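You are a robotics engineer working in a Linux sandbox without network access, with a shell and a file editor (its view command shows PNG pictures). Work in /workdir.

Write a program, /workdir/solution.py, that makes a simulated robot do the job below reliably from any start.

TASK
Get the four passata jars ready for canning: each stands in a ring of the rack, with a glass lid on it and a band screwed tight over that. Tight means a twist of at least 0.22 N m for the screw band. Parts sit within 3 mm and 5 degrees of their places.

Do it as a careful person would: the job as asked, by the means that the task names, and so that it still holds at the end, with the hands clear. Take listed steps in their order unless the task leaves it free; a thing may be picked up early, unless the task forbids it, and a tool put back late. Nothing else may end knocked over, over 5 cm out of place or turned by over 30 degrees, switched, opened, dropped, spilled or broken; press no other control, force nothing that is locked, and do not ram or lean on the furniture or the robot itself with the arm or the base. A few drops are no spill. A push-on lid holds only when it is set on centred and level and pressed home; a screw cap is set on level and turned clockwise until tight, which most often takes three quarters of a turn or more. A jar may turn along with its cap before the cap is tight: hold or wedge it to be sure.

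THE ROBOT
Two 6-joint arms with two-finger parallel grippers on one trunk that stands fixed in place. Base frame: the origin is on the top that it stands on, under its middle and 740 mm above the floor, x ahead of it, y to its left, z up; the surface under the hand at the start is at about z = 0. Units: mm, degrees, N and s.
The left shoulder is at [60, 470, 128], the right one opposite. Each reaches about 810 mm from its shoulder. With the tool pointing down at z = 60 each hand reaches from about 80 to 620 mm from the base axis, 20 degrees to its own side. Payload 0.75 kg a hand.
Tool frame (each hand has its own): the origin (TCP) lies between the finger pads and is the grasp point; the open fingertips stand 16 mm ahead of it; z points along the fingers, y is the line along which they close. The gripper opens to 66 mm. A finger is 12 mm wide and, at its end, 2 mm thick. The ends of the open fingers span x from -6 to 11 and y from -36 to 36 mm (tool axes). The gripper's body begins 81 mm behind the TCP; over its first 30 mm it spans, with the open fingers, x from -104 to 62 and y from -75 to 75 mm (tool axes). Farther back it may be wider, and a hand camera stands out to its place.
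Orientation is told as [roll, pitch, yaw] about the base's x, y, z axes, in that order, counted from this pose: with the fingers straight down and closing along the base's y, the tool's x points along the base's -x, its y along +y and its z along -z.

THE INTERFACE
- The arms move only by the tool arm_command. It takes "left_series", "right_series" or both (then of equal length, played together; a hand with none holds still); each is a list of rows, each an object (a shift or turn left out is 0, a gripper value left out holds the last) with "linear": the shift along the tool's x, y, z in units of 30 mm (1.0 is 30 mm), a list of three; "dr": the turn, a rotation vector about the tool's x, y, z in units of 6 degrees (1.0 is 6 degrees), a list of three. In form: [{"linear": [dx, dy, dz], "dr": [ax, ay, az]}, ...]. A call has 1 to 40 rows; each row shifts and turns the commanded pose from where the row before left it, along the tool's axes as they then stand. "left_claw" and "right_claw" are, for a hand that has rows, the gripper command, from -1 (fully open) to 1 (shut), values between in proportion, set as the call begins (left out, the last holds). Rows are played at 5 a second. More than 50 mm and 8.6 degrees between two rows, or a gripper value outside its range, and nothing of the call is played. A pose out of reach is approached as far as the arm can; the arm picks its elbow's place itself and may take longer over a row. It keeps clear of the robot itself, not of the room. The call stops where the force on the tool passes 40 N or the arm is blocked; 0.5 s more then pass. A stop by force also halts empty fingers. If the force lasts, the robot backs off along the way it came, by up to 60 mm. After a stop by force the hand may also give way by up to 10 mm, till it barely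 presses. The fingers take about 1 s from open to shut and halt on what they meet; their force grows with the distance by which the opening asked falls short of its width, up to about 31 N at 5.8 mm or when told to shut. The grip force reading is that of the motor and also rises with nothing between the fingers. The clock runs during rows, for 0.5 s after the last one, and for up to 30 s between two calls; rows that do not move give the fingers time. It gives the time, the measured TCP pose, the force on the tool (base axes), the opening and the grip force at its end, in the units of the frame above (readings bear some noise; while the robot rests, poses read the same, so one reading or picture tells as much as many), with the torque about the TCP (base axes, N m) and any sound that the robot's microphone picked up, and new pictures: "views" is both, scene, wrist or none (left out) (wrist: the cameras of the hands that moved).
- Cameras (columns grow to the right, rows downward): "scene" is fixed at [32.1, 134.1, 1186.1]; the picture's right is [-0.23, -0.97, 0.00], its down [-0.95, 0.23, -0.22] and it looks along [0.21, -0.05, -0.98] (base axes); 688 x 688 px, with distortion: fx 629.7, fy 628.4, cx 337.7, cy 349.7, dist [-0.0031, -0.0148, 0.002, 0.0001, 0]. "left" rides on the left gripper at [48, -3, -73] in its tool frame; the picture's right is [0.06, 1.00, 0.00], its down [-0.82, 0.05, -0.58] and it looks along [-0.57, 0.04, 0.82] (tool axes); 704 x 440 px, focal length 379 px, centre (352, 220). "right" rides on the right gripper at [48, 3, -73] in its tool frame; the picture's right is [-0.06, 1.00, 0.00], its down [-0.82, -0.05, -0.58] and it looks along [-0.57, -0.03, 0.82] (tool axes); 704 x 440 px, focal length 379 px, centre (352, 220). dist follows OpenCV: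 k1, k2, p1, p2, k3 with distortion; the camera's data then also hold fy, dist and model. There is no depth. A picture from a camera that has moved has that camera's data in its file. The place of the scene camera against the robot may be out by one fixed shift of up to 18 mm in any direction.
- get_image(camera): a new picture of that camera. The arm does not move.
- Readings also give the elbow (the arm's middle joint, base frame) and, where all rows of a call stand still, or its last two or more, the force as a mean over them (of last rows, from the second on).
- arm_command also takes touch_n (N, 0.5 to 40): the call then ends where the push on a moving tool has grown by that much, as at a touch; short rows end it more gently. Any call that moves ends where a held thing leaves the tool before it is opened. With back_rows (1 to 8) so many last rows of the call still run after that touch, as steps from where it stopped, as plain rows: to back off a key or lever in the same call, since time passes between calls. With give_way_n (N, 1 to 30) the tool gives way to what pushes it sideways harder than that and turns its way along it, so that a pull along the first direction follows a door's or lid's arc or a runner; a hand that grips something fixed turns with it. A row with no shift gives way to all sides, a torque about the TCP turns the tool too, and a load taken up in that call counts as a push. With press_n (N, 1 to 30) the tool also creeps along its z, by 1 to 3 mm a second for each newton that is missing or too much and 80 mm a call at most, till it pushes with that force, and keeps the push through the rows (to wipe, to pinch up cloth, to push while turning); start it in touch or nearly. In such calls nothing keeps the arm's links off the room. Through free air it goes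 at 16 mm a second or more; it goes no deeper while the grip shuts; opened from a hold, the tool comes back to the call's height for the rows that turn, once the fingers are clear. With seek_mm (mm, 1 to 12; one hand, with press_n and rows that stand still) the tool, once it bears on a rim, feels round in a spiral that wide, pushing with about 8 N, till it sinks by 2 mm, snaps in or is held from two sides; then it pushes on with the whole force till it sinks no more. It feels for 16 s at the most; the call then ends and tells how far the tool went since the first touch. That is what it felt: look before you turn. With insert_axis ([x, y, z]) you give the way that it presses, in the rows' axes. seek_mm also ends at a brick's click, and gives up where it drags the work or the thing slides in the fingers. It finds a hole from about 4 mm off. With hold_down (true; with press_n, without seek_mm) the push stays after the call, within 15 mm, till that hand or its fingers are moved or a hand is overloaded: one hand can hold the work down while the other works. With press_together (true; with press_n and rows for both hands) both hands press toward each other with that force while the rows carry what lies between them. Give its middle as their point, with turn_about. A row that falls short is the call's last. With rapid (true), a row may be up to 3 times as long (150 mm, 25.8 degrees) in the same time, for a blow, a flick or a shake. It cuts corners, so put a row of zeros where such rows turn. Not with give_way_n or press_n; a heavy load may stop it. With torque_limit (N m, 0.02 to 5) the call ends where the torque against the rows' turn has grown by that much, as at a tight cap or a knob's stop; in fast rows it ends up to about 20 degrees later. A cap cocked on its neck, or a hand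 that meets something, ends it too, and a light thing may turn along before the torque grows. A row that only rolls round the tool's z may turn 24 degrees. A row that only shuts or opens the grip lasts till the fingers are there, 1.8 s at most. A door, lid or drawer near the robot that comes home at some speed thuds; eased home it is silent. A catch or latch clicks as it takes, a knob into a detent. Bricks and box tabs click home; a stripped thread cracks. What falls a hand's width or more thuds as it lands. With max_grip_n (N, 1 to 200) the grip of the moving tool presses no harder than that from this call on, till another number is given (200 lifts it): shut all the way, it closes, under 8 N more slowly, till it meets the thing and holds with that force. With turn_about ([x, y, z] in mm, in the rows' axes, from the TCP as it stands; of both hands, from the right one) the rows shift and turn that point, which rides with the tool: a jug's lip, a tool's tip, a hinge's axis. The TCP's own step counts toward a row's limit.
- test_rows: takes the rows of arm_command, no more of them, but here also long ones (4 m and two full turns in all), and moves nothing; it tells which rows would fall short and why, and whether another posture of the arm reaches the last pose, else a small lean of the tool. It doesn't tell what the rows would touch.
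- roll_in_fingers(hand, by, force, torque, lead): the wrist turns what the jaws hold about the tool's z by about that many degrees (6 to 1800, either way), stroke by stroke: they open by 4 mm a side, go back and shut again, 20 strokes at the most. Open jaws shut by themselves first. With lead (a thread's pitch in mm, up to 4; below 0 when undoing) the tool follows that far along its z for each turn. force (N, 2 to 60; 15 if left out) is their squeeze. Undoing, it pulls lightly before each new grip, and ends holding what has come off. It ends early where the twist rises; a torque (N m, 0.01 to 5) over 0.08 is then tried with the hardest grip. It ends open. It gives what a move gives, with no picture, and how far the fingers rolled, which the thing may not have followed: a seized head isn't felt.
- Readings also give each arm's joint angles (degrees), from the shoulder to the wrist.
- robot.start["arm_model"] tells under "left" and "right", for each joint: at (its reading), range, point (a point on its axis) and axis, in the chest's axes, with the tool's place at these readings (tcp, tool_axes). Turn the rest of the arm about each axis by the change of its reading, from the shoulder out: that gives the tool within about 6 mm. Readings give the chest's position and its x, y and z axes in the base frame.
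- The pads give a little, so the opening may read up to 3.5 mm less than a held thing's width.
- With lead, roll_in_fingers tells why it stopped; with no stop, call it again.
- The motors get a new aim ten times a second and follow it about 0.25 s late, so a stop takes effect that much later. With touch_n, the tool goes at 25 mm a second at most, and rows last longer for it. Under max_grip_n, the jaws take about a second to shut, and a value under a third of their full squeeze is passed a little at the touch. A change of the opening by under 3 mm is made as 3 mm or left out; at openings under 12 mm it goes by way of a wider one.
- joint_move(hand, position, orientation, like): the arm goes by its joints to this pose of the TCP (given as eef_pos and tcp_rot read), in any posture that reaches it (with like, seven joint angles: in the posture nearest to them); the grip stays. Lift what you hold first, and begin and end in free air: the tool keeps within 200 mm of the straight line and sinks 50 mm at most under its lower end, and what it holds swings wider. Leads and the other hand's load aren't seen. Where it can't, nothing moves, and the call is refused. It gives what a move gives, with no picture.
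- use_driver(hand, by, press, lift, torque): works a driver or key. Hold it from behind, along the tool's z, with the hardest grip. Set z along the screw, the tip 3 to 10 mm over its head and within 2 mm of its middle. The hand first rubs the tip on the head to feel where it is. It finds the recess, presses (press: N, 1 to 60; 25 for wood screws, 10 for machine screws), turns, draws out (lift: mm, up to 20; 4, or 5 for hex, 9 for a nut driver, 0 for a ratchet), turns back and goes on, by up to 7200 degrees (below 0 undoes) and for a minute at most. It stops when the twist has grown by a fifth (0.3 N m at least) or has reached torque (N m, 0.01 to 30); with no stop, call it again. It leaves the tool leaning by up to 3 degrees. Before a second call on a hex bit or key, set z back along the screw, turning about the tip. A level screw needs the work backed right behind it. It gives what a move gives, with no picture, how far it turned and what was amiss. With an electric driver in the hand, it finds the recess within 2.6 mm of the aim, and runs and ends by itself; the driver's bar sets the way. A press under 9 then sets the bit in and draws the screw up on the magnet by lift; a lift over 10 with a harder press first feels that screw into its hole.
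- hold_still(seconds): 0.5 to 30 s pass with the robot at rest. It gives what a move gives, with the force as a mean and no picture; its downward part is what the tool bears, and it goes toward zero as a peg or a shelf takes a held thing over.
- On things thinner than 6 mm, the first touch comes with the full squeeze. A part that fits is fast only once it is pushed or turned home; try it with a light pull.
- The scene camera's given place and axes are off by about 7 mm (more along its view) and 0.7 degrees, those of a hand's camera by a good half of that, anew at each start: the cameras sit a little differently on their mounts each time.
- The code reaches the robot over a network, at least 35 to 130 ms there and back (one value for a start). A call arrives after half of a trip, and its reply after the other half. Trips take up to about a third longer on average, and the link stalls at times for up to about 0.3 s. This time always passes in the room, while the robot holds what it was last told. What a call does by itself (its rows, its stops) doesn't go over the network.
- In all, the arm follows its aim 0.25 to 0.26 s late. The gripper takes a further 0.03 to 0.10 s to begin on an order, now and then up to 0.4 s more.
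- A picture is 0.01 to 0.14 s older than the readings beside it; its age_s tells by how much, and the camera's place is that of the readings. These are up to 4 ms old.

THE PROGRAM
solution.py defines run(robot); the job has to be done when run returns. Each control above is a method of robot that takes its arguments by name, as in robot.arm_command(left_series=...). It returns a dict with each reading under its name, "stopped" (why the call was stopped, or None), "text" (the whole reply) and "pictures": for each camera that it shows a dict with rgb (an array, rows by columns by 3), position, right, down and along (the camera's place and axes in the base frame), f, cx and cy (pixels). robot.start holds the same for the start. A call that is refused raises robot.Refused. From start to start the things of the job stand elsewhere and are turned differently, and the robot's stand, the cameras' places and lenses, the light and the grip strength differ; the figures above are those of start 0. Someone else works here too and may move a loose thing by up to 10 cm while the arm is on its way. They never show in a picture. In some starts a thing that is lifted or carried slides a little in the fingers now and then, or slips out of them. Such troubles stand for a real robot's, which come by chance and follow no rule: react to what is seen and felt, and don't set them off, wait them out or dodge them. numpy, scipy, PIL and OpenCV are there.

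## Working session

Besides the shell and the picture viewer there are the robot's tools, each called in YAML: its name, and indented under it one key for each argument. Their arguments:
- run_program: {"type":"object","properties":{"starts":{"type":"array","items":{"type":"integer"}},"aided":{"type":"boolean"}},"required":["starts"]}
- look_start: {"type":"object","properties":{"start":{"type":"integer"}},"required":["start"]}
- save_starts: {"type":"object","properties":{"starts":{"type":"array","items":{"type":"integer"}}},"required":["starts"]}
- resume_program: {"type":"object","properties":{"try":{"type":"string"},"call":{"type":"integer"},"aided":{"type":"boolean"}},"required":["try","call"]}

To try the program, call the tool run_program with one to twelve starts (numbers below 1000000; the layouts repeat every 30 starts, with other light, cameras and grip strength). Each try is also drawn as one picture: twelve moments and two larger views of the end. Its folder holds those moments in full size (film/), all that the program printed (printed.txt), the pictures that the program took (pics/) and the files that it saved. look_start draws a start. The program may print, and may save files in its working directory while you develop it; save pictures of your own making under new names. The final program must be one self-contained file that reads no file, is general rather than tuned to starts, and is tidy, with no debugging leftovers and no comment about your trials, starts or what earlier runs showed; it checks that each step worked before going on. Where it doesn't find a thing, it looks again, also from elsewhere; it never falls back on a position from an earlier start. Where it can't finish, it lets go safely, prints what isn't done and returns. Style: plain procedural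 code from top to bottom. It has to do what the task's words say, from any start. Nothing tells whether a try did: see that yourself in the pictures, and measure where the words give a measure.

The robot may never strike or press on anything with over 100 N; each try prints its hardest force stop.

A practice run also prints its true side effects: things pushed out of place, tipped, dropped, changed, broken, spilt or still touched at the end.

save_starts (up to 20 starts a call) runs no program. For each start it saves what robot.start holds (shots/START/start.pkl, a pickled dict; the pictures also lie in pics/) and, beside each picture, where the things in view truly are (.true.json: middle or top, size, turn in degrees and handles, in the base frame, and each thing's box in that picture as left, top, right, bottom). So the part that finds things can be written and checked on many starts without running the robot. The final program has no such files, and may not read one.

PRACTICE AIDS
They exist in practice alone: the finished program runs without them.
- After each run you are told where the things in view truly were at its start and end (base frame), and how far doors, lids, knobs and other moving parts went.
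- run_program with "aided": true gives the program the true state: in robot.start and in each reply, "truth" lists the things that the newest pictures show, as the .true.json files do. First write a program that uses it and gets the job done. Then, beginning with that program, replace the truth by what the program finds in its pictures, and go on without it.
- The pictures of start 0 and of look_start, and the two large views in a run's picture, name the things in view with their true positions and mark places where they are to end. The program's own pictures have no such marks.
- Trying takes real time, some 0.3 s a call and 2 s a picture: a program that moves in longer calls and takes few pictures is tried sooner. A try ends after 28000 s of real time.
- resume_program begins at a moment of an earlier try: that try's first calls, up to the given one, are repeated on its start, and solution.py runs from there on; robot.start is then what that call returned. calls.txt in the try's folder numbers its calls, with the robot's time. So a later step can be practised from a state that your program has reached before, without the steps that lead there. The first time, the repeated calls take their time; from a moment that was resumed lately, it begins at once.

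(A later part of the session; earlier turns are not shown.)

```bash
cd /workdir; cat src/p7_carry.py
```

```text
# ---------------------------------------------------------------- finding a part again

def measure(view, part):
    """Corrects the place of a part from a close picture. Returns its fit, or None where it isn't there."""
    fit = fit_part(view, part.kind, part.place, level_shifts(24))
    if fit.share < 0.8 and part.place[2] > part.height + 50:
        tipped = [fit_part(view, part.kind, part.place + z * UP, level_shifts(9), UP, level_shifts(4) * 7 * DEG)
                  for z in (0, 7)]
        fit = max([fit] + tipped, key=lambda fit: fit.share)
    if fit.share < 0.6 or abs(fit.top[2] - part.place[2]) > 12:
        return None
    if part.stage in ('open', 'placed', 'lidded') or fit.top[2] < 30:
        z = np.clip(fit.top[2], part.height - 1.5, part.height + 1.5)
        fit.top += (fit.top - view.position) * (z - fit.top[2]) / (fit.top - view.position)[2]
    part.place = fit.top
    return fit


def standing_match(table, part, views, low, high):
    """A part like this one that these pictures agree on, where no other is known to stand; or None."""
    topmost = (part.kind, part.height - HEIGHTS[part.kind] if part.stage != 'loose' else part.place[2] - part.height)
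    for kind, floor in (topmost, (part.kind if part.stage == 'loose' else 'jar', 0)):
        for found in spot_parts(views, low, high, floor):
            if found.kind == kind and found.score > 1.1 and unclaimed(table, found.place, part):
                return found
    return None


def recognise(table, part, views, low, high):
    """Notes where these pictures agree that a lost part stands, or a lost jar lies. Returns whether they do."""
    standing, closed = standing_match(table, part, views, low, high), part.stage in ('screwed', 'tight')
    for patch in red_patches(views, low, high) if part.stage != 'loose' else []:
        fit = unclaimed(table, patch, part) and fit_lying(views, patch, closed)
        if fit and fit.score > max(2.4, 2 * standing.score if standing else 0):
            part.place, part.lying = fit.top, fit.axis
            if not closed:
                part.kind, part.stage, part.height = 'jar', 'open', HEIGHTS['jar']
            return True
    if standing:
        part.place = standing.place if part.stage == 'loose' else at_height(standing.place, part.height)
        part.lying = None
    return standing is not None


def find_again(arms, table, part):
    """Looks for a part that is not where it was: round that place from several sides, then all over the table."""
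    nearest = min(arms, key=lambda arm: length(arm.shoulder - part.place))
    views = []
    for view in views_of(nearest, table, at_height(part.place, part.place[2] / 2 + 30), 6):
        views.append(view)
        if len(views) >= 3 and recognise(table, part, views, part.place[:2] - 200, part.place[:2] + 200):
            return
    park(nearest, table)
    for shift in (5, -4):
        views += [view for arm in arms for view in sweep(arm, table, shift)]
        if recognise(table, part, views, TABLE_LOW, TABLE_HIGH):
            return
    table.parts = [p for p in table.parts if p is not part]


# ---------------------------------------------------------------- planning grips

LEANS = np.array([0, 8, -8, 16, -16, 24, -24, 32]) * DEG

# Where the fingers take a part: the openings that it gives, how far under its top, how far ahead of the TCP.
HOLDS = {'jar': SimpleNamespace(narrowest=43.0, widest=50.0, under=8.0, ahead=5.0),
         'body': SimpleNamespace(narrowest=51.0, widest=58.0, under=46.0, ahead=5.0),
         'lid': SimpleNamespace(narrowest=41.0, widest=47.5, under=5.5, ahead=10.5),
         'lid on a jar': SimpleNamespace(narrowest=41.0, widest=45.4, under=3.5, ahead=10.5),
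         'band': SimpleNamespace(narrowest=49.5, widest=56.0, under=10.0, ahead=8.0)}


def hold_for(part):
    """How a part is carried: a jar whose lid or band is still loose goes by its body."""
    if part.stage in ('lidded', 'banded'):
        return HOLDS['body']
    return HOLDS['lid on a jar' if part.kind == 'lid' and part.place[2] > 50 else part.kind]


def grip_point(hold, top, R):
    """Where the TCP stands when the hand, turned so, has a part with this top between its fingers."""
    return top - hold.under * UP - R @ [1, 0, hold.ahead + 8 * abs(R[2, 0])]


def look_point(top, R):
    """Where the TCP stands for a close look at a part."""
    return top + R @ [6, 0, -50]


def side_points(top, R):
    """Where the TCP stands for a look, past what it holds, at the place where that is to go."""
    return [top + R @ [8, side, -back] for back in (68, 115) for side in (85, -85)]


def reaches(arm, P, R):
    """Whether a pose is in reach with some way to spare."""
    q = joints_for(arm, P, R)
    return q is not None and 29 * DEG < q[2] < 162 * DEG and q[4] > 15 * DEG and abs(q[5]) < 160 * DEG


def stance(arm, hold, top, lean, columns, rise, placing=False):
    """The best turn of the hand for having a part at a place, and how much room it leaves; None if there is none."""
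    options = []
    for roll in np.arange(-150, 151, 15) * DEG:
        R = hand_axes(arm, top, roll, lean)
        P = grip_point(hold, top, R)
        looks = side_points(top, R) if placing else [look_point(top, R)]
        hull = hand_outline(66) @ R.T
        if reaches(arm, P, R) and reaches(arm, P + rise * UP, R) \
                and any(reaches(arm, p, R) and clearance(p + hull, columns) > 12 for p in looks):
            room = clearance(np.vstack([P + hull, P + rise * UP + hull]), columns)
            options.append(SimpleNamespace(axes=R, room=room, merit=min(room, 22) - abs(roll)))
    return max(options, key=lambda option: option.merit, default=None)


def plan_carry(arms, table, part, top, rise, onto=None):
    """The arm, and the turns of its hand at both ends, that bring a part's top to a place; None if none does."""
    plans = []
    for lean in LEANS:
        for arm in arms:
            if all(plan.merit < 22 - 25 * abs(lean) for plan in plans):
                take = stance(arm, hold_for(part), part.place, lean, obstacles(table, part), 25)
                put = take and stance(arm, hold_for(part), top, lean, obstacles(table, onto or part), rise, True)
                if put and min(take.room, put.room) > 4:
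                    plans.append(SimpleNamespace(arm=arm, part=part, top=top, take=take.axes, put=put.axes,
                                                 merit=min(take.merit, put.merit) - 25 * abs(lean)))
    return max(plans, key=lambda plan: plan.merit, default=None)


def free_spots(table, part):
    """Places on the table where a part could stand, and the room round each."""
    spots = plane_grid((40, -440), (470, 440), 0, 15).reshape(-1, 3)
    columns = np.vstack([obstacles(table, part)] + table.taken)
    room = (length(spots[:, None, :2] - columns[:, :2]) - columns[:, 2]).min(axis=1) - PART_RADIUS
    return spots[room > 12], room[room > 12]


# ---------------------------------------------------------------- taking and putting down

def go_to(arm, table, P, R):
    goal = joints_for(arm, P, R)
    if goal is None:
        raise Trouble('the %s arm cannot reach %s' % (arm.name, np.round(P)))
    travel(arm, goal, obstacles(table))


def look_at(arm, part):
    """Measures a part from where the hand is."""
    fit = measure(hand_view(arm), part)
    if fit is None:
        raise Trouble('a %s is not where it was' % part.kind, part)
    return fit


def approach(arms, arm, table, part, R):
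    """Brings a hand over a part, with the other hand out of the way, and measures the part."""
    park(arms[arm is arms[0]], table)
    go_to(arm, table, look_point(part.place, R), R)
    return look_at(arm, part)


def in_finger_plane(R, axis):
    """An axis in the tool's frame, as the shut fingers leave it."""
    along = R.T @ axis * [1, 0, 1]
    return along / length(along)


def note_hold(arm, part, hold, axis):
    """Keeps how a part lies in the fingers that have just shut on it."""
    P, R = tool_pose(arm)
    top = R.T @ (part.place - P) * [1, 0, 1]
    arm.held = SimpleNamespace(part=part, hold=hold, width=arm.gap, gripped=top, top=top, axis=in_finger_plane(R, axis))


def grip(arm, part, hold, R):
    """Closes the fingers on the part under the hand, after a last look, and makes sure that they have it."""
    step_to(arm, part.place - 20 * R[:, 2], R)
    fit = look_at(arm, part)
    settle(arm, grip_point(hold, part.place, R), R, 1.2, 8)
    set_fingers(arm, 0)
    if not hold.narrowest < arm.gap < hold.widest:
        let_go(arm)
        raise Trouble('the fingers missed a %s' % part.kind, part)
    note_hold(arm, part, hold, fit.axis if length(fit.axis[:2]) > 3 * DEG and fit.share > 0.8 else UP)


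def lift(arm, by):
    arm.held.part.lifted = True
    arm.load = 0.0 if arm.held.part.stage == 'loose' else 3.0
    move(arm, line_path(arm, tool_pose(arm)[0] + by * UP, speed=10))


def let_go(arm):
    """Takes the push off, opens the fingers and draws the hand back clear of the part."""
    P, R = tool_pose(arm)
    back = 30
    if arm.held is not None:
        arm.held.part.place, arm.held.part.lifted = P + R @ arm.held.top, False
        back = max(back, 26 - arm.held.top[2])
    arm.held, arm.load = None, 0.0
    move(arm, [arm.q])
    set_fingers(arm, 66)
    move(arm, line_path(arm, P - back * R[:, 2], R, 12))


def take(arms, table, plan):
    approach(arms, plan.arm, table, plan.part, plan.take)
    grip(plan.arm, plan.part, hold_for(plan.part), plan.take)
    lift(plan.arm, 25)


def check_hold(arm, view):
    """Measures how the held part lies in the fingers, since it may have slid or tipped."""
    held, (P, R) = arm.held, tool_pose(arm)
    if arm.gap < held.width - 8:
        raise Trouble('a %s slipped out of the fingers' % held.part.kind)
    slides = plane_grid((-6, -2), (6.5, 14.5), 0, 1).reshape(-1, 3) @ R.T[[0, 2, 1]]
    tips = np.outer(np.arange(-32, 33, 4) * DEG, R[:, 1])
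    fit = fit_part(view, held.part.kind, P + R @ held.gripped, slides, R @ held.axis, tips)
    top = R.T @ (fit.top - P)
    if fit.share > 0.7 and abs(top[1]) < 2.5 and held.gripped[2] - 4 < top[2] < 14:
        held.top, held.axis = top, in_finger_plane(R, fit.axis)


def held_pose(arm, top, R):
    """The pose of the tool, turned about as R, that has the held part upright with its top at a place."""
    R = levelled(R, arm.held.axis)
    return top - R @ arm.held.top, R


def look_past(arm, table, top, R):
    """Yields pictures of the place where the held part is to go, from either side of it."""
    R = levelled(R, arm.held.axis)
    here = tool_pose(arm)[0]
    for point in sorted(side_points(top, R), key=lambda p: length(p - here) + 10 * length(p - top)):
        if joints_for(arm, point, R) is not None and clearance(hand_points(arm, point, R), obstacles(table)) > 5:
            go_to(arm, table, point, R)
            view = hand_view(arm)
            check_hold(arm, view)
            yield view


def lower(arm, top, R, rise):
    """Lowers the held part, which hangs over a place, until it bears on something or tips.

    Returns how far over the place its top then stands, and the level part of its axis."""
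    move(arm, line_path(arm, *held_pose(arm, top + (rise + 40) * UP, R)))
    step_to(arm, *held_pose(arm, top + (rise + 21) * UP, R))
    check_hold(arm, hand_view(arm))
    goal, R = held_pose(arm, top, R)
    step_to(arm, goal + (rise + 14) * UP, R, 4)
    for height in (rise + 7, rise):
        step_to(arm, goal + height * UP, speed=4)
    for height in np.linspace(rise, -6, int(rise / 14) + 2)[1:]:
        moved = follow(arm, line_path(arm, goal + height * UP, speed=4))
        check_hold(arm, hand_view(arm))
        P, R = tool_pose(arm)
        over, leaning = (P + R @ arm.held.top - top)[2], at_height(R @ arm.held.axis, 0)
        if not moved or over > height + 7 or length(leaning) > 6 * DEG:
            break
    return over, leaning


def put_on_table(arm, table, spot, R):
    """Stands the held part on the table, where the spot is seen to be bare."""
    part, top = arm.held.part, at_height(spot, arm.held.part.height)
    for view in look_past(arm, table, top, R):
        nearby = spot_parts([view], spot[:2] - 90, spot[:2] + 90)
        if any(p.score > 0.6 and length(p.place[:2] - spot[:2]) < 54 for p in nearby):
            table.taken.append((*spot[:2], 60, 0))
            raise Trouble('something stands on the spot')
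        break
    go_to(arm, table, *held_pose(arm, top + 68 * UP, R))
    if lower(arm, top, R, 24)[0] > 8:
        table.taken.append((*spot[:2], 60, 0))
        raise Trouble('something lies on the spot')
    let_go(arm)
    part.place[2] = part.height
```

```bash
cd /workdir; cat src/p1_kin.py src/p2_motion.py src/p3_view.py
```

```text
"""Closes four passata jars with glass lids and screw bands and stands them in the canning rack.

Each arm first calibrates itself against the holes of the rack. Then every jar is brought to a free
spot that both arms reach, gets its lid and band, is tightened while the other hand holds it, and is
stood in a ring. After a step that went wrong the hands are emptied, lost parts are looked for, and a
fallen jar is stood up again.

Lengths are in mm, forces in N, torques in N m; angles are radians unless named.
"""
from contextlib import suppress
from types import SimpleNamespace

import cv2
import numpy as np
from scipy.optimize import least_squares
from scipy.spatial.transform import Rotation

DEG = np.pi / 180
UP = np.array([0.0, 0.0, 1.0])

# The arm: link lengths, joint ranges, and how its soft joints give (per N m) and stick.
UPPER_ARM = np.array([59.55, 0.0, 300.0])
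FOREARM = 300.0
HAND = 199.7
WRIST_TO_TOOL = np.array([[0.0, 0, 1], [0, 1, 0], [-1, 0, 0]])
JOINT_MIN = np.array([-165, -98, 22, -165, -98, -168]) * DEG
JOINT_MAX = np.array([165, 68, 172, 165, 120, 168]) * DEG
GIVE = np.array([0.15, 0.15, 0.16, 1.1, 0.7, 0.0]) * DEG
STICK = np.array([0.23, 0.58, 0.45, 0.12, 0.09, 0.32]) * DEG

# How far the arm may differ from its readings: joint zeros, base shift and tilt, camera shift and turn.
ERROR_SPREAD = np.r_[np.array([1, 0.7, 0.7, 3, 2.5, 2]) * DEG, 8, 5, 2, [0.6 * DEG] * 2, [4] * 3, [0.4 * DEG] * 3]


class Trouble(Exception):
    """A step did not work out. Its further arguments are parts that have to be looked for."""


# ---------------------------------------------------------------- kinematics

def about_x(a):
    return np.array([[1, 0, 0], [0, np.cos(a), -np.sin(a)], [0, np.sin(a), np.cos(a)]])


def about_y(a):
    return np.array([[np.cos(a), 0, np.sin(a)], [0, 1, 0], [-np.sin(a), 0, np.cos(a)]])


def about_z(a):
    return np.array([[np.cos(a), -np.sin(a), 0], [np.sin(a), np.cos(a), 0], [0, 0, 1]])


def turn_matrix(vector):
    return Rotation.from_rotvec(vector).as_matrix()


def turn_vector(matrix):
    return Rotation.from_matrix(matrix).as_rotvec()


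def length(v):
    return np.linalg.norm(v, axis=-1)


def wrapped(angle, period=2 * np.pi):
    return (angle + period / 2) % period - period / 2


def at_height(point, z):
    return np.array([point[0], point[1], z], float)


FINGERS_DOWN = np.diag([-1.0, 1.0, -1.0])


def chain(arm, q):
    """Tool place and axes as the robot reckons them, with a point on and the direction of each joint axis."""
    upper = about_z(q[0]) @ about_y(q[1])
    fore = upper @ about_y(q[2] - np.pi / 2) @ about_x(q[3])
    hand = fore @ about_y(q[4]) @ about_x(q[5])
    elbow = arm.shoulder + upper @ UPPER_ARM
    wrist = elbow + fore[:, 0] * FOREARM
    points = np.array([arm.shoulder, arm.shoulder, elbow, wrist, wrist, wrist])
    axes = np.array([UP, upper[:, 1], upper[:, 1], fore[:, 0], fore[:, 1], hand[:, 0]])
    return wrist + hand[:, 0] * HAND, hand @ WRIST_TO_TOOL, points, axes


def tool_pose(arm, q=None):
    """Where the tool truly is at these joint readings (the present ones by default)."""
    P, R = chain(arm, (arm.q if q is None else q) + arm.error[:6])[:2]
    tilt = about_x(arm.error[9]) @ about_y(arm.error[10])
    return arm.shoulder + arm.error[6:9] + tilt @ (P - arm.shoulder), tilt @ R


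def camera_pose(arm, q=None):
    P, R = tool_pose(arm, q)
    return P + R @ (arm.lens + arm.error[11:14]), R @ turn_matrix(arm.error[14:]) @ arm.lens_axes


def joints_for(arm, P, R):
    """Joint readings that truly put the tool at this pose, or None where it is out of reach."""
    tilt = about_x(arm.error[9]) @ about_y(arm.error[10])
    R = tilt.T @ R
    wrist = tilt.T @ (P - arm.shoulder - arm.error[6:9]) - R[:, 2] * HAND
    upper, crook = length(UPPER_ARM), np.arctan2(UPPER_ARM[0], UPPER_ARM[2])
    cosine = (wrist @ wrist - upper ** 2 - FOREARM ** 2) / (2 * upper * FOREARM)
    if abs(cosine) > 1:
        return None
    bend = np.arccos(cosine)
    q0 = np.arctan2(wrist[1], wrist[0])
    q1 = np.arctan2(length(wrist[:2]), wrist[2]) - np.arctan2(FOREARM * np.sin(bend), upper + FOREARM * cosine) - crook
    q2 = bend + crook
    M = (about_z(q0) @ about_y(q1 + q2 - np.pi / 2)).T @ R @ WRIST_TO_TOOL.T
    side = -1 if M[2, 0] > 0 else 1
    q3 = np.arctan2(side * M[1, 0], -side * M[2, 0])
    q4 = side * np.arccos(np.clip(M[0, 0], -1, 1))
    q5 = np.arctan2(side * M[0, 1], side * M[0, 2])
    q = np.array([q0, q1, q2, q3, q4, q5]) - arm.error[:6]
    return q if np.all((q > JOINT_MIN) & (q < JOINT_MAX)) else None


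def heading(arm, P):
    return np.arctan2(P[1] - arm.shoulder[1], P[0] - arm.shoulder[0])


def hand_axes(arm, P, roll=0.0, lean=0.0):
    """Fingers down at P, leaning away from the camera's side, then turned clockwise from the line of the arm."""
    return about_z(heading(arm, P) - roll) @ about_y(-lean) @ FINGERS_DOWN


def joint_loads(arm, q):
    """Torque on each joint from the weight of the arm and from the downward load on its tool."""
    P, R, points, axes = chain(arm, q)
    shoulder, elbow, wrist = points[1:4]
    weights = [(7.8, shoulder + 0.7 * (elbow - shoulder), 2), (7.4, elbow + 0.65 * (wrist - elbow), 3),
               (6.9, wrist + 84 * R[:, 2] - 9 * R[:, 0], 6), (arm.load, P, 6)]
    torque = np.zeros(6)
    for weight, place, carried_by in weights:
        torque[:carried_by] += np.sum(np.cross(place - points, -weight * UP / 1000) * axes, axis=1)[:carried_by]
    return torque


# ---------------------------------------------------------------- moving

def new_arm(robot, name):
    sign = 1 if name == 'right' else -1
    arm = SimpleNamespace(robot=robot, name=name, sign=sign, shoulder=np.array([60.0, -470 * sign, 128]),
                          error=np.zeros(len(ERROR_SPREAD)), bias=np.zeros(6), load=0.0, command=None,
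                          opening=66.0, held=None)
    take_readings(arm, robot.start)
    P, R = chain(arm, arm.q)[:2]
    picture = robot.start['pictures'][name]
    arm.lens = R.T @ (np.array(picture['position']) - P)
    arm.lens_axes = R.T @ picture_axes(picture)
    return arm


def take_readings(arm, reply):
    """Keeps the readings of a reply; the joint angles are refined with the finer reading of the tool's pose."""
    a = np.array(reply[arm.name + '_joint angles']) * DEG
    q = a[[0, 1, 3, 4, 5, 6]] * [arm.sign, 1, 1, arm.sign, 1, arm.sign]
    P, R, points, axes = chain(arm, q)
    read_axes = Rotation.from_euler('xyz', reply[arm.name + '_tcp_rot'], degrees=True).as_matrix() @ FINGERS_DOWN
    slopes = np.vstack([np.cross(axes, P - points).T / 100, axes.T, np.eye(6)])
    misses = np.r_[(reply[arm.name + '_eef_pos'] - P) / 100, turn_vector(read_axes @ R.T), np.zeros(6)]
    arm.q = q + np.linalg.lstsq(slopes, misses, rcond=None)[0]
    arm.gap = reply[arm.name + '_finger_gap']
    arm.twist = arm.sign * (reply['right_ft_torque'][2] - reply['left_ft_torque'][2]) / 2
    arm.stopped = reply.get('stopped')
    if not arm.stopped and 'out of reach' in reply.get('text', ''):
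        arm.stopped = 'a pose was out of reach'


def aim_for(arm, q):
    """The joint command under which the soft arm comes to rest at q."""
    return q - GIVE * joint_loads(arm, q) - arm.bias


def swing_to(arm, q):
    """Lets the robot go to q by its joints, after which the pose that rows start from is known."""
    aim = aim_for(arm, q)
    P, R = chain(arm, aim)[:2]
    like = np.insert(aim * [arm.sign, 1, 1, arm.sign, 1, arm.sign], 2, 0) / DEG
    angles = Rotation.from_matrix(R @ FINGERS_DOWN).as_euler('xyz', degrees=True)
    reply = arm.robot.joint_move(hand=arm.name, position=P.tolist(), orientation=angles.tolist(), like=like.tolist())
    take_readings(arm, reply)
    arm.command = (P, R)


def play(arm, aims, **options):
    """Sends joint commands as rows. Returns False where the robot stopped early."""
    if arm.command is None:
        with suppress(arm.robot.Refused):
            swing_to(arm, arm.q)
    rows = []
    P, R = arm.command or chain(arm, arm.q)[:2]
    for aim in aims:
        to_P, to_R = chain(arm, aim)[:2]
        parts = int(max(length(to_P - P) / 48, length(turn_vector(R.T @ to_R)) / (8.4 * DEG))) + 1
        shift, turn = (to_P - P) / parts, turn_vector(R.T @ to_R) / parts
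        for _ in range(parts):
            rows.append({'linear': (R.T @ shift / 30).tolist(), 'dr': (turn / (6 * DEG)).tolist()})
            R = R @ turn_matrix(turn)
        P, R = to_P, to_R
    for first in range(0, len(rows), 40):
        take_readings(arm, arm.robot.arm_command(**{arm.name + '_series': rows[first:first + 40]}, **options))
        if arm.stopped:
            arm.command = None
            return False
    arm.command = arm.command and (P, R)
    return True


def follow(arm, path, **options):
    """Runs through joint positions, leading each joint by its friction, and comes to rest at the last."""
    aims, before, lead = [], arm.q, np.zeros(6)
    for q in path:
        lead = np.where(abs(q - before) > 1e-4, np.clip((q - before) / 5e-4, -1, 1), lead)
        aims.append(aim_for(arm, q) + STICK * lead)
        before = q
    return play(arm, aims + [aims[-1]] * 2 + [aim_for(arm, path[-1])], **options)


def eased(steps):
    t = np.linspace(0, 1, int(np.ceil(1.5 * max(steps, 0.5))) + 1)[1:]
    return t * t * (3 - 2 * t)


def joint_path(arm, start, goal, speed=45.0):
    """Even turns of all joints; speed is in mm a row."""
    poses = [chain(arm, start + t * (goal - start)) for t in np.linspace(0, 1, 7)]
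    way = sum(length(b[0] - a[0]) for a, b in zip(poses, poses[1:]))
    turn = sum(length(turn_vector(a[1].T @ b[1])) for a, b in zip(poses, poses[1:]))
    return [start + t * (goal - start) for t in eased(max(way / speed, turn / (8 * DEG)))]


def line_path(arm, P, R=None, speed=15.0):
    """A straight line of the tool from where it is; speed is in mm a row."""
    from_P, from_R = tool_pose(arm)
    turn = np.zeros(3) if R is None else turn_vector(R @ from_R.T)
    path = [joints_for(arm, from_P + t * (P - from_P), turn_matrix(t * turn) @ from_R)
            for t in eased(max(length(P - from_P) / speed, length(turn) / (8 * DEG)))]
    if any(q is None for q in path):
        raise Trouble('the %s arm cannot reach %s' % (arm.name, np.round(P)))
    return path


def move(arm, path):
    if not follow(arm, path):
        raise Trouble('the %s arm was stopped: %s' % (arm.name, arm.stopped))


def step_to(arm, P, R=None, speed=10.0):
    """A straight move through free air, from which it is learnt how far the joints trail. Returns the miss."""
    path = line_path(arm, P, R, speed)
    move(arm, path)
    arm.bias = np.clip(arm.bias + 0.6 * (arm.q - path[-1]), -1.1 * DEG, 1.1 * DEG)
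    return length(tool_pose(arm)[0] - P)


def settle(arm, P, R, within=1.5, speed=10.0):
    """Goes to a pose in free air and corrects its place until the readings agree, asking less at each try."""
    for attempt in range(7):
        if step_to(arm, P, None if attempt else R, speed) < within * (1 + attempt / 4):
            break


def set_fingers(arm, opening, force=200):
    """Opens or shuts the fingers to this width, with this force at most, and waits for them."""
    rows = [{'linear': [0, 0, 0], 'dr': [0, 0, 0]}] * (3 + int(abs(opening - arm.gap) / 12))
    order = {arm.name + '_series': rows, arm.name + '_claw': 1 - opening / 33, 'max_grip_n': force}
    take_readings(arm, arm.robot.arm_command(**order))
    arm.opening = opening


# ---------------------------------------------------------------- pictures

def picture_axes(picture):
    return Rotation.from_matrix(np.column_stack([picture[k] for k in ('right', 'down', 'along')])).as_matrix()


def new_view(picture, position, axes):
    return SimpleNamespace(rgb=np.asarray(picture['rgb'], np.float32), position=position, axes=axes,
                           focal=picture['f'], centre=np.array([picture['cx'], picture['cy']]) - 0.5)


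def hand_view(arm):
    return new_view(arm.robot.get_image(camera=arm.name)['pictures'][arm.name], *camera_pose(arm))


def project(view, points):
    """Pixels of points in the base frame."""
    local = (points - view.position) @ view.axes
    return np.clip(local[..., :2] / np.maximum(local[..., 2:], 1e-3), -1.3, 1.3) * view.focal + view.centre


def sample(image, pixels, outside=0.0):
    """Values of an image at a two-dimensional array of pixels."""
    return cv2.remap(image, pixels.astype(np.float32), None, cv2.INTER_LINEAR, borderValue=[outside] * 4)


def plane_grid(low, high, z, step):
    x, y = np.meshgrid(np.arange(low[0], high[0], step), np.arange(low[1], high[1], step), indexing='ij')
    return np.stack([x, y, np.full(x.shape, float(z))], axis=-1)


def circle(radius, count):
    a = np.linspace(0, 2 * np.pi, count, endpoint=False)
    return radius * np.column_stack([np.cos(a), np.sin(a), np.zeros(count)])


def ring_mean(image, inner, outer, step):
    """Mean of a top view over a ring round each of its points."""
    n = int(outer / step) + 1
    r = np.hypot(*np.mgrid[-n:n + 1, -n:n + 1]) * step
    kernel = (np.clip((outer - r) / step + 0.5, 0, 1) * np.clip((r - inner) / step + 0.5 + (inner == 0), 0, 1))
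    return cv2.filter2D(image, -1, (kernel / kernel.sum()).astype(np.float32), borderType=cv2.BORDER_CONSTANT)


def peaks(score, least, apart):
    """Indices of the local maxima of a score, the best first."""
    tops = np.argwhere((score >= cv2.dilate(score, np.ones((2 * apart + 1,) * 2))) & (score > least))
    return tops[np.argsort(-score[tuple(tops.T)])]


# ---------------------------------------------------------------- the rack

RACK_RADIUS = 102.0
PLATE_TOP = 6.0
HOLE_PITCH = 18.0
RING_PLACES = 46.0 * np.array([[1, 1, 0], [1, -1, 0], [-1, 1, 0], [-1, -1, 0]])


def plate_likeness(view):
    """Near 1 on bright steel, near 0 on the blue table and on the dark robot."""
    red, blue = view.rgb[..., 0], view.rgb[..., 2]
    return np.clip((red - 0.6 * blue) / (0.25 * np.percentile(blue, 75)) - 0.5, 0, 1).astype(np.float32)


def rack_candidates(view):
    """Rough places of bright discs of the rack's size, the likeliest first."""
    grid = plane_grid((-100, -450), (650, 450), PLATE_TOP, 4)
    plate = sample(plate_likeness(view), project(view, grid))
    score = ring_mean(plate, 0, 95, 4) - 1.5 * ring_mean(plate, 110, 130, 4)
    return [grid[tuple(i)] * [1, 1, 0] for i in peaks(score * (grid[..., 0] < 480), 0.1, 15)[:3]]


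def hole_centres(view, near):
    """Centres of dark dots with bright steel all round them, on the plane of the rack's plate."""
    grid = plane_grid(near[:2] - 170, near[:2] + 170, PLATE_TOP, 0.7)
    top = sample(np.ascontiguousarray(view.rgb[..., 0]), project(view, grid))
    rim = np.zeros((21, 21), np.uint8)
    cv2.circle(rim, (10, 10), 10, 1)
    smooth = cv2.GaussianBlur(top, (0, 0), 2.0)
    steel = cv2.erode(smooth, rim)
    contrast = (steel - smooth) / (steel + 30)
    centres = []
    for i, j in peaks(contrast, 0.25, 10):
        window = np.s_[max(i - 9, 0):i + 10, max(j - 9, 0):j + 10]
        weight = np.clip(0.85 * steel[i, j] - top[window], 0, 0.4 * steel[i, j])
        weight *= length(grid[window] - grid[i, j]) < 6.3
        if weight.any():
            centres.append(np.tensordot(weight, grid[window], 2) / weight.sum())
    return np.reshape(centres, (-1, 3))


def grow_lattice(dots, seed, yaw):
    """Numbers the dots by row and column, spreading out from one of them. Returns the numbers and which fit."""
    steps = dots - dots[seed]
    turned = steps @ about_z(yaw)[:2, :2]
    close = (length(steps) > 0.7 * HOLE_PITCH) & (length(steps) < 1.25 * HOLE_PITCH)
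    if close.sum() < 3:
        return turned, np.zeros(len(dots), bool)
    skew = np.angle(np.exp(4j * np.arctan2(turned[close, 1], turned[close, 0])).sum()) / 4
    index = turned @ about_z(skew)[:2, :2] / length(steps[close]).mean()
    for reach in (1.6, 2.4, 3.3, 4.5, 6, 12, 12):
        fits = (length(index - np.round(index)) < 0.27) & (length(index) < reach)
        if fits.sum() < 10:
            terms = np.column_stack([steps, np.ones(len(dots))])
            index = terms @ np.linalg.lstsq(terms[fits], np.round(index[fits]), rcond=None)[0]
        else:
            mapping = cv2.findHomography(steps[fits], np.round(index[fits]), cv2.LMEDS)[0]
            if mapping is None:
                break
            index = cv2.perspectiveTransform(steps[None], mapping)[0]
    return np.round(index), (length(index - np.round(index)) < 0.08) & (length(index) < 11)


def see_rack(view, near, yaw):
    """The rack's middle and axes in the camera's frame, from its grid of holes; None where they don't show."""
    dots = hole_centres(view, near)
    if len(dots) < 12:
        return None
    seeds = np.argsort(-(length(dots[:, None] - dots) < 2.3 * HOLE_PITCH).sum(axis=1))[:6]
    index, fits = max((grow_lattice(dots[:, :2], seed, yaw) for seed in seeds), key=lambda found: found[1].sum())
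    index, pixels = index[fits], project(view, dots[fits])
    if len(np.unique(index, axis=0)) < 12 or np.ptp(index, axis=0).min() < 3:
        return None
    mapping = cv2.findHomography(index, pixels)[0]
    plate, outline = plate_likeness(view), circle(1 / HOLE_PITCH, 90)[None, :, :2]
    choices = []
    for middle in plane_grid(index.max(axis=0) - 5.5, index.min(axis=0) + 6, 0, 1).reshape(-1, 3)[:, :2]:
        inside, outside = (sample(plate, cv2.perspectiveTransform(middle + outline * r, mapping), np.nan)
                           for r in (RACK_RADIUS - 5, RACK_RADIUS + 5))
        choices.append((np.nansum(inside - outside) - 5 * np.sum(length(index - middle) > 5), *middle))
    if not choices or max(choices)[0] < 8:
        return None
    holes = np.column_stack([(index - max(choices)[1:]) * HOLE_PITCH, np.full(len(index), PLATE_TOP)])
    rays = (pixels - view.centre) / view.focal
    turn, shift = turn_vector(view.axes.T @ about_z(yaw)), view.axes.T @ (near - view.position)
    for _ in range(4):
        _, turn, shift = cv2.solvePnP(holes, rays, np.eye(3), None, turn.copy(), shift.copy(), True)
        miss = length(cv2.projectPoints(holes, turn, shift, np.eye(3), None)[0][:, 0] - rays) * view.focal
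        good = miss < max(0.25, 2.2 * np.median(miss))
        holes, rays = holes[good], rays[good]
    if len(holes) < 10 or np.median(miss) > 0.5:
        return None
    return SimpleNamespace(middle=shift.ravel(), axes=turn_matrix(turn.ravel()), holes=len(holes), miss=np.median(miss))
```

```bash
cd /workdir; cat src/p4_parts.py src/p5_space.py src/p6_survey.py
```

```text
# ---------------------------------------------------------------- the parts

# Each edge is an arc round the part's axis: radius, depth under its top, bearings from the camera's side
# in degrees, the colour that changes there, whether that colour rises (1) or falls (-1) outwards, and
# whether it is the innermost such change rather than the strongest.
EDGES = {'jar': [(20.2, -0.1, (0, 55), 'red', -1, True), (20.2, 13.8, (105, 180), 'red', -1, True)],
         'lid': [(22.3, 8.1, (0, 52), 'red', 1, True), (22.6, 3.1, (85, 180), 'glass', -1, False)],
         'lid head-on': [(22.6, 3.1, (0, 180), 'glass', -1, False)],
         'band': [(19.0, -0.1, (0, 75), 'warm', 1, False), (25.9, 0.9, (115, 180), 'warm', -1, False)]}
HEIGHTS = {'jar': 95.0, 'lid': 16.0, 'band': 21.0}
PART_RADIUS = 28.0
PASSATA_MIDDLE = 43.0

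# The height of a jar's top with the lid on, with the band laid on, and with the band screwed down.
LID_ON, BAND_ON, BAND_DOWN = 104.0, 109.0, 103.0


def colours(view):
    """Maps of the colours that tell the parts from the blue table."""
    r, g, b = np.moveaxis(view.rgb, -1, 0)
    return {'red': (r - g) / (r + g + 20), 'gold': 2 * (np.minimum(r, g) - b) / (r + g + 20),
            'blue': (b - r) / (b + r + 20), 'pale': g / 255, 'warm': (r - b) / 255,
            'glass': (5 * g - 2 * r - 2 * b) / 255}


def step_up(image, low, high):
    return np.clip((image - low) / (high - low), 0, 1).astype(np.float32)


def table_likeness(colour):
    """Near 1 where the picture shows the blue table, judged against the table's own hue in it."""
    bluish = colour['blue'][(colour['blue'] > 0.06) & (colour['pale'] > 0.35)]
    hue = np.median(bluish) if bluish.size > 5000 else 0.2
    return step_up(colour['blue'], 0.4 * hue, 0.6 * hue)


def part_evidence(view, low, high, floor, step):
    """For each kind, a top view of how much the picture speaks for (up to 1) or against one standing there."""
    colour = colours(view)
    table = table_likeness(colour)
    light = np.median(colour['pale'][table > 0.9]) if table.mean() > 0.02 else 0.6
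    red, gold = step_up(colour['red'], 0.15, 0.35), step_up(colour['gold'], 0.15, 0.35)
    pale = step_up(colour['pale'] / light, 1.0, 1.15) * (1 - table) * (1 - step_up(colour['gold'], 0.08, 0.16))
    pixels = {z: project(view, plane_grid(low, high, floor + z, step)) for z in (13, 21, 45, 80)}

    def mean(image, z, inner, outer):
        return ring_mean(sample(image, pixels[z]), inner, outer, step)

    def verdict(likeness, around, bare):
        return step_up(likeness, 0.55, 1) * step_up(around, 0.15, 0.4) - step_up(bare, 0.4, 0.8)

    jar = 0.6 * mean(red, 80, 0, 20) + 0.2 * mean(red, 45, 0, 22) + 0.2 * mean(red, 13, 0, 22) \
        - 0.3 * mean(red, 80, 26, 34)
    lid = mean(pale, 13, 0, 22) - mean(pale, 13, 27, 35)
    band = mean(gold, 21, 19, 25) - 0.5 * mean(gold, 21, 0, 16) - 0.5 * mean(gold, 21, 28, 33)
    return {'jar': verdict(jar + 0.15, mean(table, 80, 32, 50), mean(table, 80, 0, 18)),
            'lid': verdict(lid, mean(table, 13, 28, 40), mean(table, 13, 0, 18)),
            'band': verdict(band + 0.15, mean(table, 21, 30, 45), mean(table, 21, 20, 25))}


def spot_parts(views, low, high, floor=0.0, step=3.0):
    """The parts that these pictures show at a floor's height between two corners, the surest first."""
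    evidence = [part_evidence(view, low, high, floor, step) for view in views]
    found = []
    for kind, height in HEIGHTS.items():
        score = sum(e[kind] for e in evidence)
        for index in peaks(score, 0.25, int(30 / step)):
            found.append(SimpleNamespace(kind=kind, place=at_height(low + index * step, floor + height), height=height,
                                         score=score[tuple(index)], stage='open' if kind == 'jar' else 'loose',
                                         lifted=False, lying=None, ring=None, setbacks=0))
    parts = []
    for part in sorted(found, key=lambda p: -p.score):
        if all(length(part.place[:2] - other.place[:2]) > 35 for other in parts):
            parts.append(part)
    return parts


def head_on(camera, top, axis):
    """Whether a part is seen so nearly along its axis that a lid would hide its gasket."""
    return (camera - top) @ axis > np.cos(12 * DEG) * length(camera - top)


def arc_directions(view, top, axis, first, last, step):
    """Directions from a part's axis, to both sides, between two bearings from the camera's side."""
    toward = np.cross(axis, np.cross(view.position - top, axis))
    toward /= length(toward)
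    a = np.arange(first + step / 2, last, step) * DEG
    a = np.r_[a, -a][:, None]
    return np.cos(a) * toward + np.sin(a) * np.cross(axis, toward)


def edge_scores(view, colour, edges, tops, axis):
    """For each of these places of a part's top, the share of its arcs that fall on an edge of the right sort."""
    rises = []
    for radius, depth, bearings, name, sense, _ in edges:
        outward = arc_directions(view, tops.mean(axis=0), axis, *bearings, 9)
        inner, outer = (sample(colour[name], project(view, tops[:, None] - depth * axis + outward * r), np.nan)
                        for r in (radius - 0.8, radius + 0.8))
        rises.append(np.nan_to_num(sense * (outer - inner)))
    return step_up(np.hstack(rises), 0.01, 0.12).mean(axis=1)


def edge_points(view, colour, edges, top, axis, width):
    """Rays through the edges near the arcs of a part, with the radius and depth of each one's arc."""
    offsets = np.arange(-width - 1, width + 1, 0.1)
    found = []
    for radius, depth, bearings, name, sense, innermost in edges:
        outward = arc_directions(view, top, axis, *bearings, 4)
        points = top - depth * axis + outward[:, None] * (radius + offsets[:, None])
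        profile = cv2.GaussianBlur(sample(colour[name], project(view, points), np.nan), (15, 1), 3)
        rise = np.nan_to_num(sense * (profile[:, 8:] - profile[:, :-8]))[:, 6:-6]
        strong = (rise > 0.45 * rise.max(axis=1, keepdims=True)) & (rise >= cv2.dilate(rise, np.ones((1, 9))))
        for row, best in enumerate(strong.argmax(axis=1) if innermost else rise.argmax(axis=1)):
            found.append((*(points[row, best + 10] - view.position), radius, depth, rise[row, best] > 0.04))
    return np.array(found)


def fit_edges(view, colour, edges, top, axis):
    """The middle of a part's top and its axis, fitted to its edges, and the share of the edges that agree."""
    across = np.linalg.svd(axis[None])[2][1:]

    def pose(values):
        tilted = axis + values[3:] @ across
        return top + values[:3], tilted / length(tilted)

    def misses(values, points):
        middle, up = pose(values)
        rays, radii, depths = points[:, :3], points[:, 3], points[:, 4]
        along = ((middle - view.position) @ up - depths) / (rays @ up)
        off = length(view.position + rays * along[:, None] - (middle - depths[:, None] * up)) - radii
        return np.r_[off, values[:3] @ axis / 6, values[3:] / (3 * DEG)]

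    values = np.zeros(5)
    for width in (1.5, 1.5, 1.0):
        points = edge_points(view, colour, edges, *pose(values), width)
        clear = points[points[:, 5] > 0]
        if len(clear) < 12:
            return SimpleNamespace(top=top, axis=axis, share=0.0)
        values = least_squares(misses, values, args=(clear,), loss='cauchy', f_scale=0.2 * width,
                               x_scale=[1, 1, 1, 0.03, 0.03], max_nfev=15).x
    middle, up = pose(values)
    agreeing = np.sum(abs(misses(values, clear)[:-3]) < 0.35) if length(up - axis) < 15 * DEG else 0
    return SimpleNamespace(top=middle, axis=up, share=agreeing / len(points))


def fit_part(view, kind, top, shifts, axis=UP, tips=((0, 0, 0),)):
    """Fits a part to a picture, starting from the best few of these shifts of its top and turns of its axis.

    A rim looks alike in two tilts, so the fit nearer to the expected axis is preferred."""
    colour, axes = colours(view), turn_matrix(tips) @ axis
    edges = EDGES['lid head-on' if kind == 'lid' and head_on(view.position, top, axis) else kind]
    scores = np.array([edge_scores(view, colour, edges, top + shifts, tipped) for tipped in axes])
    scores -= 0.004 * length(shifts) + 0.2 * length(np.array(tips))[:, None]
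    fits = []
    while len(fits) < 4 and all(fit.share < 0.85 for fit in fits):
        i, j = np.unravel_index(scores.argmax(), scores.shape)
        fits.append(fit_edges(view, colour, edges, top + shifts[j], axes[i]))
        scores[:, length(shifts - shifts[j]) < 2.5] = -1
    return max(fits, key=lambda fit: fit.share - 0.3 * length(fit.axis - axis))


def level_shifts(reach, step=1.0):
    return plane_grid((-reach, -reach), (reach + step / 2,) * 2, 0, step).reshape(-1, 3)


def lying_scores(view, shares, middles, axis, closed):
    """For each of these places of its passata's middle, how far a picture agrees that a jar lies along a level axis."""
    aside = np.cross(axis, middles.mean(axis=0) - view.position)
    aside /= length(aside)
    facing = np.cross(axis, aside)

    def mean(name, radius, heights, bearings):
        rim = [radius * (np.cos(a) * facing + np.sin(a) * aside) for a in np.array(bearings) * DEG]
        points = np.array([point + (height - PASSATA_MIDDLE) * axis for point in rim for height in heights])
        return sample(shares[name], project(view, middles[:, None] + points)).mean(axis=1)

    def red_past_end(height):
        return np.minimum(mean('red', 20, (height,), (-30, 30)), mean('red', 20, (height,), (150, 210)))

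    across, sides = (-72, -35, 0, 35, 72), (-90, 90)
    body = mean('red', 22, (8, 25, 45, 66), across) - mean('red', 25.5, (8, 25, 66), sides) - red_past_end(2) / 2
    if closed:
        neck = mean('gold', 26, (84, 93, 101), across) - mean('gold', 26, (80,), (-30, 0, 30)) \
            - mean('gold', 28, (87, 99), sides)
    else:
        neck = mean('red', 17, (78,), across) - mean('red', 21, (76, 79), sides) - red_past_end(84.5) / 2
    return (neck + body) / 2 + np.minimum(neck, body) - 2 * mean('table', 20, (23, 48, 68, 76), (-50, 0, 50))


def fit_lying(views, near, closed):
    """The top and axis of a jar that lies on its side near a place, and how sure that is."""
    middles, axes = at_height(near, PART_RADIUS) + level_shifts(24, 1.5), circle(1, 90)
    scores = np.zeros((len(axes), len(middles)))
    for view in views:
        if np.all(abs(project(view, near) - view.centre) < view.centre + 80):
            colour = colours(view)
            shares = {name: step_up(colour[name], 0.15, 0.35) for name in ('gold', 'red')}
            shares['table'] = table_likeness(colour)
            scores += [lying_scores(view, shares, middles, axis, closed) for axis in axes]
    i, j = np.unravel_index(scores.argmax(), scores.shape)
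    top = middles[j] + ((BAND_DOWN if closed else HEIGHTS['jar']) - PASSATA_MIDDLE) * axes[i]
    return SimpleNamespace(top=top, axis=axes[i], score=scores[i, j])


def red_patches(views, low, high):
    """Places just above the table where these pictures agree that something red is."""
    grid = plane_grid(low, high, PART_RADIUS, 4)
    red = sum(sample(step_up(colours(view)['red'], 0.15, 0.35), project(view, grid)) for view in views)
    return [grid[tuple(i)] for i in peaks(ring_mean(red, 0, 36, 4), 0.8, 10)]


# ---------------------------------------------------------------- keeping clear

def hand_outline(opening):
    """Points on the hull of a hand in its tool frame: fingers, slide, camera, motor and wrist."""
    g = opening / 2
    corners = [((-4, 8), (g + 3,), (16,)), ((-11, 11), (g + 11,), (0,)), ((-18, 18), (g + 20,), (-20,)),
               ((-27, 27), (g + 28,), (-45,)), ((-22, 22), (40, 78), (-75, -102)), ((61,), (10,), (-75, -95)),
               ((-116, -80), (24,), (-97, -138)), ((-42, 25), (25,), (-100, -145)), ((-30, 30), (30,), (-190, -230))]
    return np.array([(x, side * y, z) for xs, ys, zs in corners for x in xs for y in ys for z in zs
                     for side in (-1, 1)], float)


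def hand_points(arm, P, R):
    """The hull of the hand, and of what it holds, at a pose."""
    points = hand_outline(arm.opening)
    if arm.held is not None:
        rim = circle(PART_RADIUS, 8) @ levelled(FINGERS_DOWN, arm.held.axis)
        points = np.vstack([points, arm.held.top - arm.held.part.height * arm.held.axis + rim])
    return P + points @ R.T


def clearance(points, columns):
    """Least distance of points from upright cylinders, given as rows of x, y, radius and height."""
    aside = length(points[:, None, :2] - columns[:, :2]) - columns[:, 2]
    above = points[:, 2:] - columns[:, 3]
    return (np.hypot(np.maximum(aside, 0), np.maximum(above, 0)) + np.minimum(np.maximum(aside, above), 0)).min()


def slope_columns(foot_points):
    """Cylinders that cover the leaflet, which leans back from its foot."""
    return [(x + back, y, 22, min(2.3 * back + 20, 270)) for x, y in foot_points for back in (22, 50, 80, 115, 155)]


def other_parts(table, part):
    """The parts that stand on the table, without this one and what lies on or under it."""
    return [p for p in table.parts if not p.lifted and (part is None or length((p.place - part.place)[:2]) > 20)]


def part_columns(table, but=None):
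    """Cylinders that cover the parts on the table."""
    columns = []
    for part in other_parts(table, but):
        if part.lying is None:
            columns.append((*part.place[:2], PART_RADIUS, part.place[2]))
        else:
            middles = [part.place - depth * part.lying for depth in (18, 52, 86)]
            columns += [(*middle[:2], PART_RADIUS + 4, 2 * PART_RADIUS) for middle in middles]
    return columns


def unclaimed(table, place, but=None):
    """Whether no known part, nor the mast or the leaflet, stands at a place."""
    columns = np.array([(0, 0, 54, 45)] + table.backdrop + part_columns(table, but))
    return clearance(at_height(place, 0)[None], columns) > 7


def obstacles(table, but=None):
    """What the hands keep off: the robot's mast and bases, the leaflet, the rack and the parts."""
    columns = [(0, 0, 54, 45), (0, 0, 36, 110), (-25, 0, 32, 250), (-70, 0, 45, 900)]
    for y in (-470, 470):
        columns += [(60, y, 104, 12), (60, y, 68, 170)]
    if table.surveys == 0:
        return np.array(columns + [(0, 0, 2000, 150)] + slope_columns((440, y) for y in range(-280, 420, 40)))
    rack = (*table.rack[:2], RACK_RADIUS + 5, 63)
    return np.array(columns + [rack] + table.backdrop + part_columns(table, but), float)


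def path_clearance(arm, path, columns):
    return min(clearance(hand_points(arm, *tool_pose(arm, q)), columns) for q in path)


def raised(arm, q, z):
    """The same pose of the tool at least this high, drawn in towards the shoulder as far as the reach asks."""
    P, R = tool_pose(arm, q)
    if P[2] >= z:
        return q
    for draw in np.arange(0, 0.5, 0.03):
        high = joints_for(arm, at_height(P + draw * (arm.shoulder - P), z), R)
        if high is not None:
            return high
    return q


def levelled(R, axis):
    """The nearest turn of the tool in which an axis that rides with it is upright."""
    return Rotation.align_vectors([UP], [R @ axis])[0].as_matrix() @ R


def kept_level(arm, q):
    """Joint positions near q in which what the hand holds stays upright."""
    P, R = tool_pose(arm, q)
    level = None if arm.held is None else joints_for(arm, P, levelled(R, arm.held.axis))
    return q if level is None or abs(level - q).max() > 1 else level


def travel(arm, goal, columns):
    """Goes to joint positions above the height of a jar, by the lowest way that keeps clear."""
    enough = min(22.0, path_clearance(arm, [arm.q, goal], columns) - 2)
    P, R = tool_pose(arm)
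    lowest = BAND_ON + 18 + P[2] - hand_points(arm, P, R)[:, 2].min()
    near = length(tool_pose(arm, goal)[0] - P) < 30
    speed, ways = 45 if arm.held is None else 30, []
    for z in [0] * int(near) + list(np.arange(lowest, 400, 35)):
        corners = [arm.q, raised(arm, arm.q, z), raised(arm, goal, z), goal]
        legs = [joint_path(arm, a, b, speed) for a, b in zip(corners, corners[1:]) if a is not b]
        path = [kept_level(arm, q) for leg in legs for q in leg][:-1] + [goal]
        ways.append((path_clearance(arm, path, columns), path))
        if ways[-1][0] >= enough:
            break
    move(arm, max(ways, key=lambda way: way[0])[1])


def pose_beside(arm, bearing, reach, z, roll=0.0, lean=0.0):
    """Joint positions with the tool at a bearing from the shoulder; bearings count towards the other arm."""
    P = at_height(arm.shoulder + about_z(arm.sign * bearing)[:, 0] * reach, z)
    return joints_for(arm, P, hand_axes(arm, P, arm.sign * roll, lean))


def resting_pose(arm):
    return pose_beside(arm, -15 * DEG, 230, 280)


def park(arm, table):
    if abs(arm.q - resting_pose(arm)).max() > 5 * DEG:
        travel(arm, resting_pose(arm), obstacles(table))


def poses_facing(arm, table, target):
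    """Joint positions from which the hand's camera looks at a point, all round it and in all turns."""
    columns = obstacles(table)
    sight = np.array([-np.sin(22 * DEG), 0, np.cos(22 * DEG)])
    poses = []
    for bearing in np.arange(0, 360, 30) * DEG:
        for slant, distance in ((8, 290), (24, 310), (38, 350), (48, 420)):
            ray = about_z(bearing) @ about_y(slant * DEG) @ -UP
            level = Rotation.align_vectors([ray], [FINGERS_DOWN @ sight])[0].as_matrix() @ FINGERS_DOWN
            for spin in np.arange(0, 360, 40) * DEG:
                R = turn_matrix(ray * spin) @ level
                P = target - ray * distance - R @ arm.lens
                q = joints_for(arm, P, R)
                if q is not None and q[1] > -55 * DEG and q[2] > 35 * DEG and abs(q[3]) < 45 * DEG and q[4] > 20 * DEG \
                        and clearance(hand_points(arm, P, R), columns) > 25:
                    poses.append(q)
    return poses


def joint_distance(a, b):
    return length((a - b) * [3, 2, 2, 2, 2, 0.6])


def views_of(arm, table, target, count):
    """Yields pictures of a point: the first from near the present pose, the others from as far apart as can be."""
    poses, visited = poses_facing(arm, table, target), []
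    while poses and len(visited) < count:
        novelty = [min(joint_distance(q, v) for v in visited) if visited else -joint_distance(q, arm.q) for q in poses]
        visited.append(poses.pop(int(np.argmax(novelty))))
        travel(arm, visited[-1], obstacles(table))
        yield hand_view(arm)


# ---------------------------------------------------------------- calibration

def sighting_miss(arm, q, seen, rack, yaw):
    """How far a sighting of the rack differs from what the arm's model gives, in units of its accuracy."""
    position, axes = camera_pose(arm, q)
    turn = turn_vector(axes @ seen.axes @ about_z(-yaw))
    turn[2] = wrapped(turn[2], np.pi / 2)
    return np.r_[(position + axes @ seen.middle - rack) / 0.3, turn / (0.08 * DEG)]


def fit_arms(arms, table, sightings):
    """Fits the errors of both arms and the place of the rack to the sightings. Returns each one's miss."""
    def misses(values):
        for arm, error in zip(arms, values[3:].reshape(len(arms), -1)):
            arm.error = error * ERROR_SPREAD
        table.rack, table.yaw = at_height(values, 0), values[2] * DEG
        return np.concatenate([sighting_miss(*s, table.rack, table.yaw) for s in sightings] + [values[3:]])

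    start = np.concatenate([table.rack[:2], [table.yaw / DEG]] + [arm.error / ERROR_SPREAD for arm in arms])
    fit = least_squares(misses, start, max_nfev=12)
    return length(misses(fit.x)[:6 * len(sightings)].reshape(-1, 6))


def find_rack(arms, table):
    """Looks over the table until the rack's holes are seen."""
    for bearing in (55, 35, 75):
        for arm in arms:
            travel(arm, pose_beside(arm, bearing * DEG, 330, 280), obstacles(table))
            view = hand_view(arm)
            for near in rack_candidates(view):
                seen = see_rack(view, near, 0.0)
                if seen is not None:
                    axes = view.axes @ seen.axes
                    table.rack = at_height(view.position + view.axes @ seen.middle, 0)
                    table.yaw = np.arctan2(axes[1, 0], axes[0, 0])
                    return arm
            park(arm, table)
    raise Trouble('the rack was not found')


def sight_rack(arm, table):
    """Seven sightings of the rack from differing poses."""
    sightings = []
    for view in views_of(arm, table, table.rack, 11):
        seen = see_rack(view, table.rack, table.yaw)
        if seen is not None:
            sightings.append((arm, arm.q, seen))
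        if len(sightings) == 7:
            break
    park(arm, table)
    return sightings


def calibrate(arms, table):
    """Finds how each arm and its camera differ from their readings, and where the rack stands."""
    for _ in range(3):
        first = find_rack(arms, table)
        sightings = [s for arm in sorted(arms, key=lambda a: a is not first) for s in sight_rack(arm, table)]
        while all(sum(s[0] is arm for s in sightings) >= 5 for arm in arms):
            misses = fit_arms(arms, table, sightings)
            if misses.max() < 6:
                return
            del sightings[int(np.argmax(misses))]
        for arm in arms:
            arm.error = np.zeros(len(ERROR_SPREAD))
    raise Trouble('the arms could not be calibrated on the rack')


# ---------------------------------------------------------------- the survey

TABLE_LOW, TABLE_HIGH = np.array([-120.0, -750]), np.array([700.0, 750])


def sweep(arm, table, shift):
    """Pictures of all the table that the arm reaches, from two arcs round its shoulder."""
    outer = [pose_beside(arm, (b + shift) * DEG, 400, 400, 150 * DEG, -25 * DEG) for b in range(96, -31, -21)]
    inner = [pose_beside(arm, (b + shift) * DEG, 200, 330) for b in range(-95, 102, 28)]
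    views = []
    for q in inner + outer:
        if q is not None and path_clearance(arm, [q], obstacles(table)) > 20:
            travel(arm, q, obstacles(table))
            views.append(hand_view(arm))
    park(arm, table)
    return views


def covered_share(views, grid):
    """For points on a level plane, how far the pictures agree that something bright lies there."""
    bright, bare = np.zeros((2, *grid.shape[:2]))
    for view in views:
        pixels, steep = project(view, grid), length((grid - view.position)[..., :2]) < 1.3 * view.position[2]
        bright += steep * sample(plate_likeness(view), pixels)
        bare += steep * sample(table_likeness(colours(view)), pixels)
    return bright / (bright + 3 * bare + 0.3)


def find_backdrop(views, table):
    """Cylinders that cover the leaflet behind the rack."""
    grid = plane_grid((380, -430), (660, 430), 0, 4)
    paper = (covered_share(views, grid) > 0.6) & (length(grid - table.rack) > RACK_RADIUS + 12)
    paper = cv2.morphologyEx(paper.astype(np.uint8), cv2.MORPH_OPEN, np.ones((13, 15), np.uint8))
    return slope_columns(grid[paper[:, j].argmax(), j, :2] for j in range(0, grid.shape[1], 5) if paper[:, j].any())


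def missing_parts(table):
    """How many parts of each kind are not accounted for. A jar goes by the kind of its topmost piece."""
    jars = [part.kind for part in table.parts if part.stage != 'loose']
    loose = [part.kind for part in table.parts if part.stage == 'loose']
    return {'jar': 4 - len(jars), 'lid': 4 - loose.count('lid') - jars.count('lid') - jars.count('band'),
            'band': 4 - loose.count('band') - jars.count('band')}


def survey(arms, table):
    """Finds the jars, lids and bands that are not yet known, and what stands in the way."""
    views, missing = [], missing_parts(table)
    for shift in (0, 10, -7):
        for arm in arms:
            views += sweep(arm, table, shift)
        table.backdrop = find_backdrop(views, table)
        found = [part for part in spot_parts(views, TABLE_LOW, TABLE_HIGH)
                 if unclaimed(table, part.place) and length((part.place - table.rack)[:2]) > RACK_RADIUS + 5]
        found = [part for kind, count in missing.items() for part in [p for p in found if p.kind == kind][:count]]
        if sum(part.score > 0.6 for part in found) == sum(missing.values()):
            break
    table.parts += found
    table.surveys += 1
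    for part in table.parts:
        part.setbacks = 0
```

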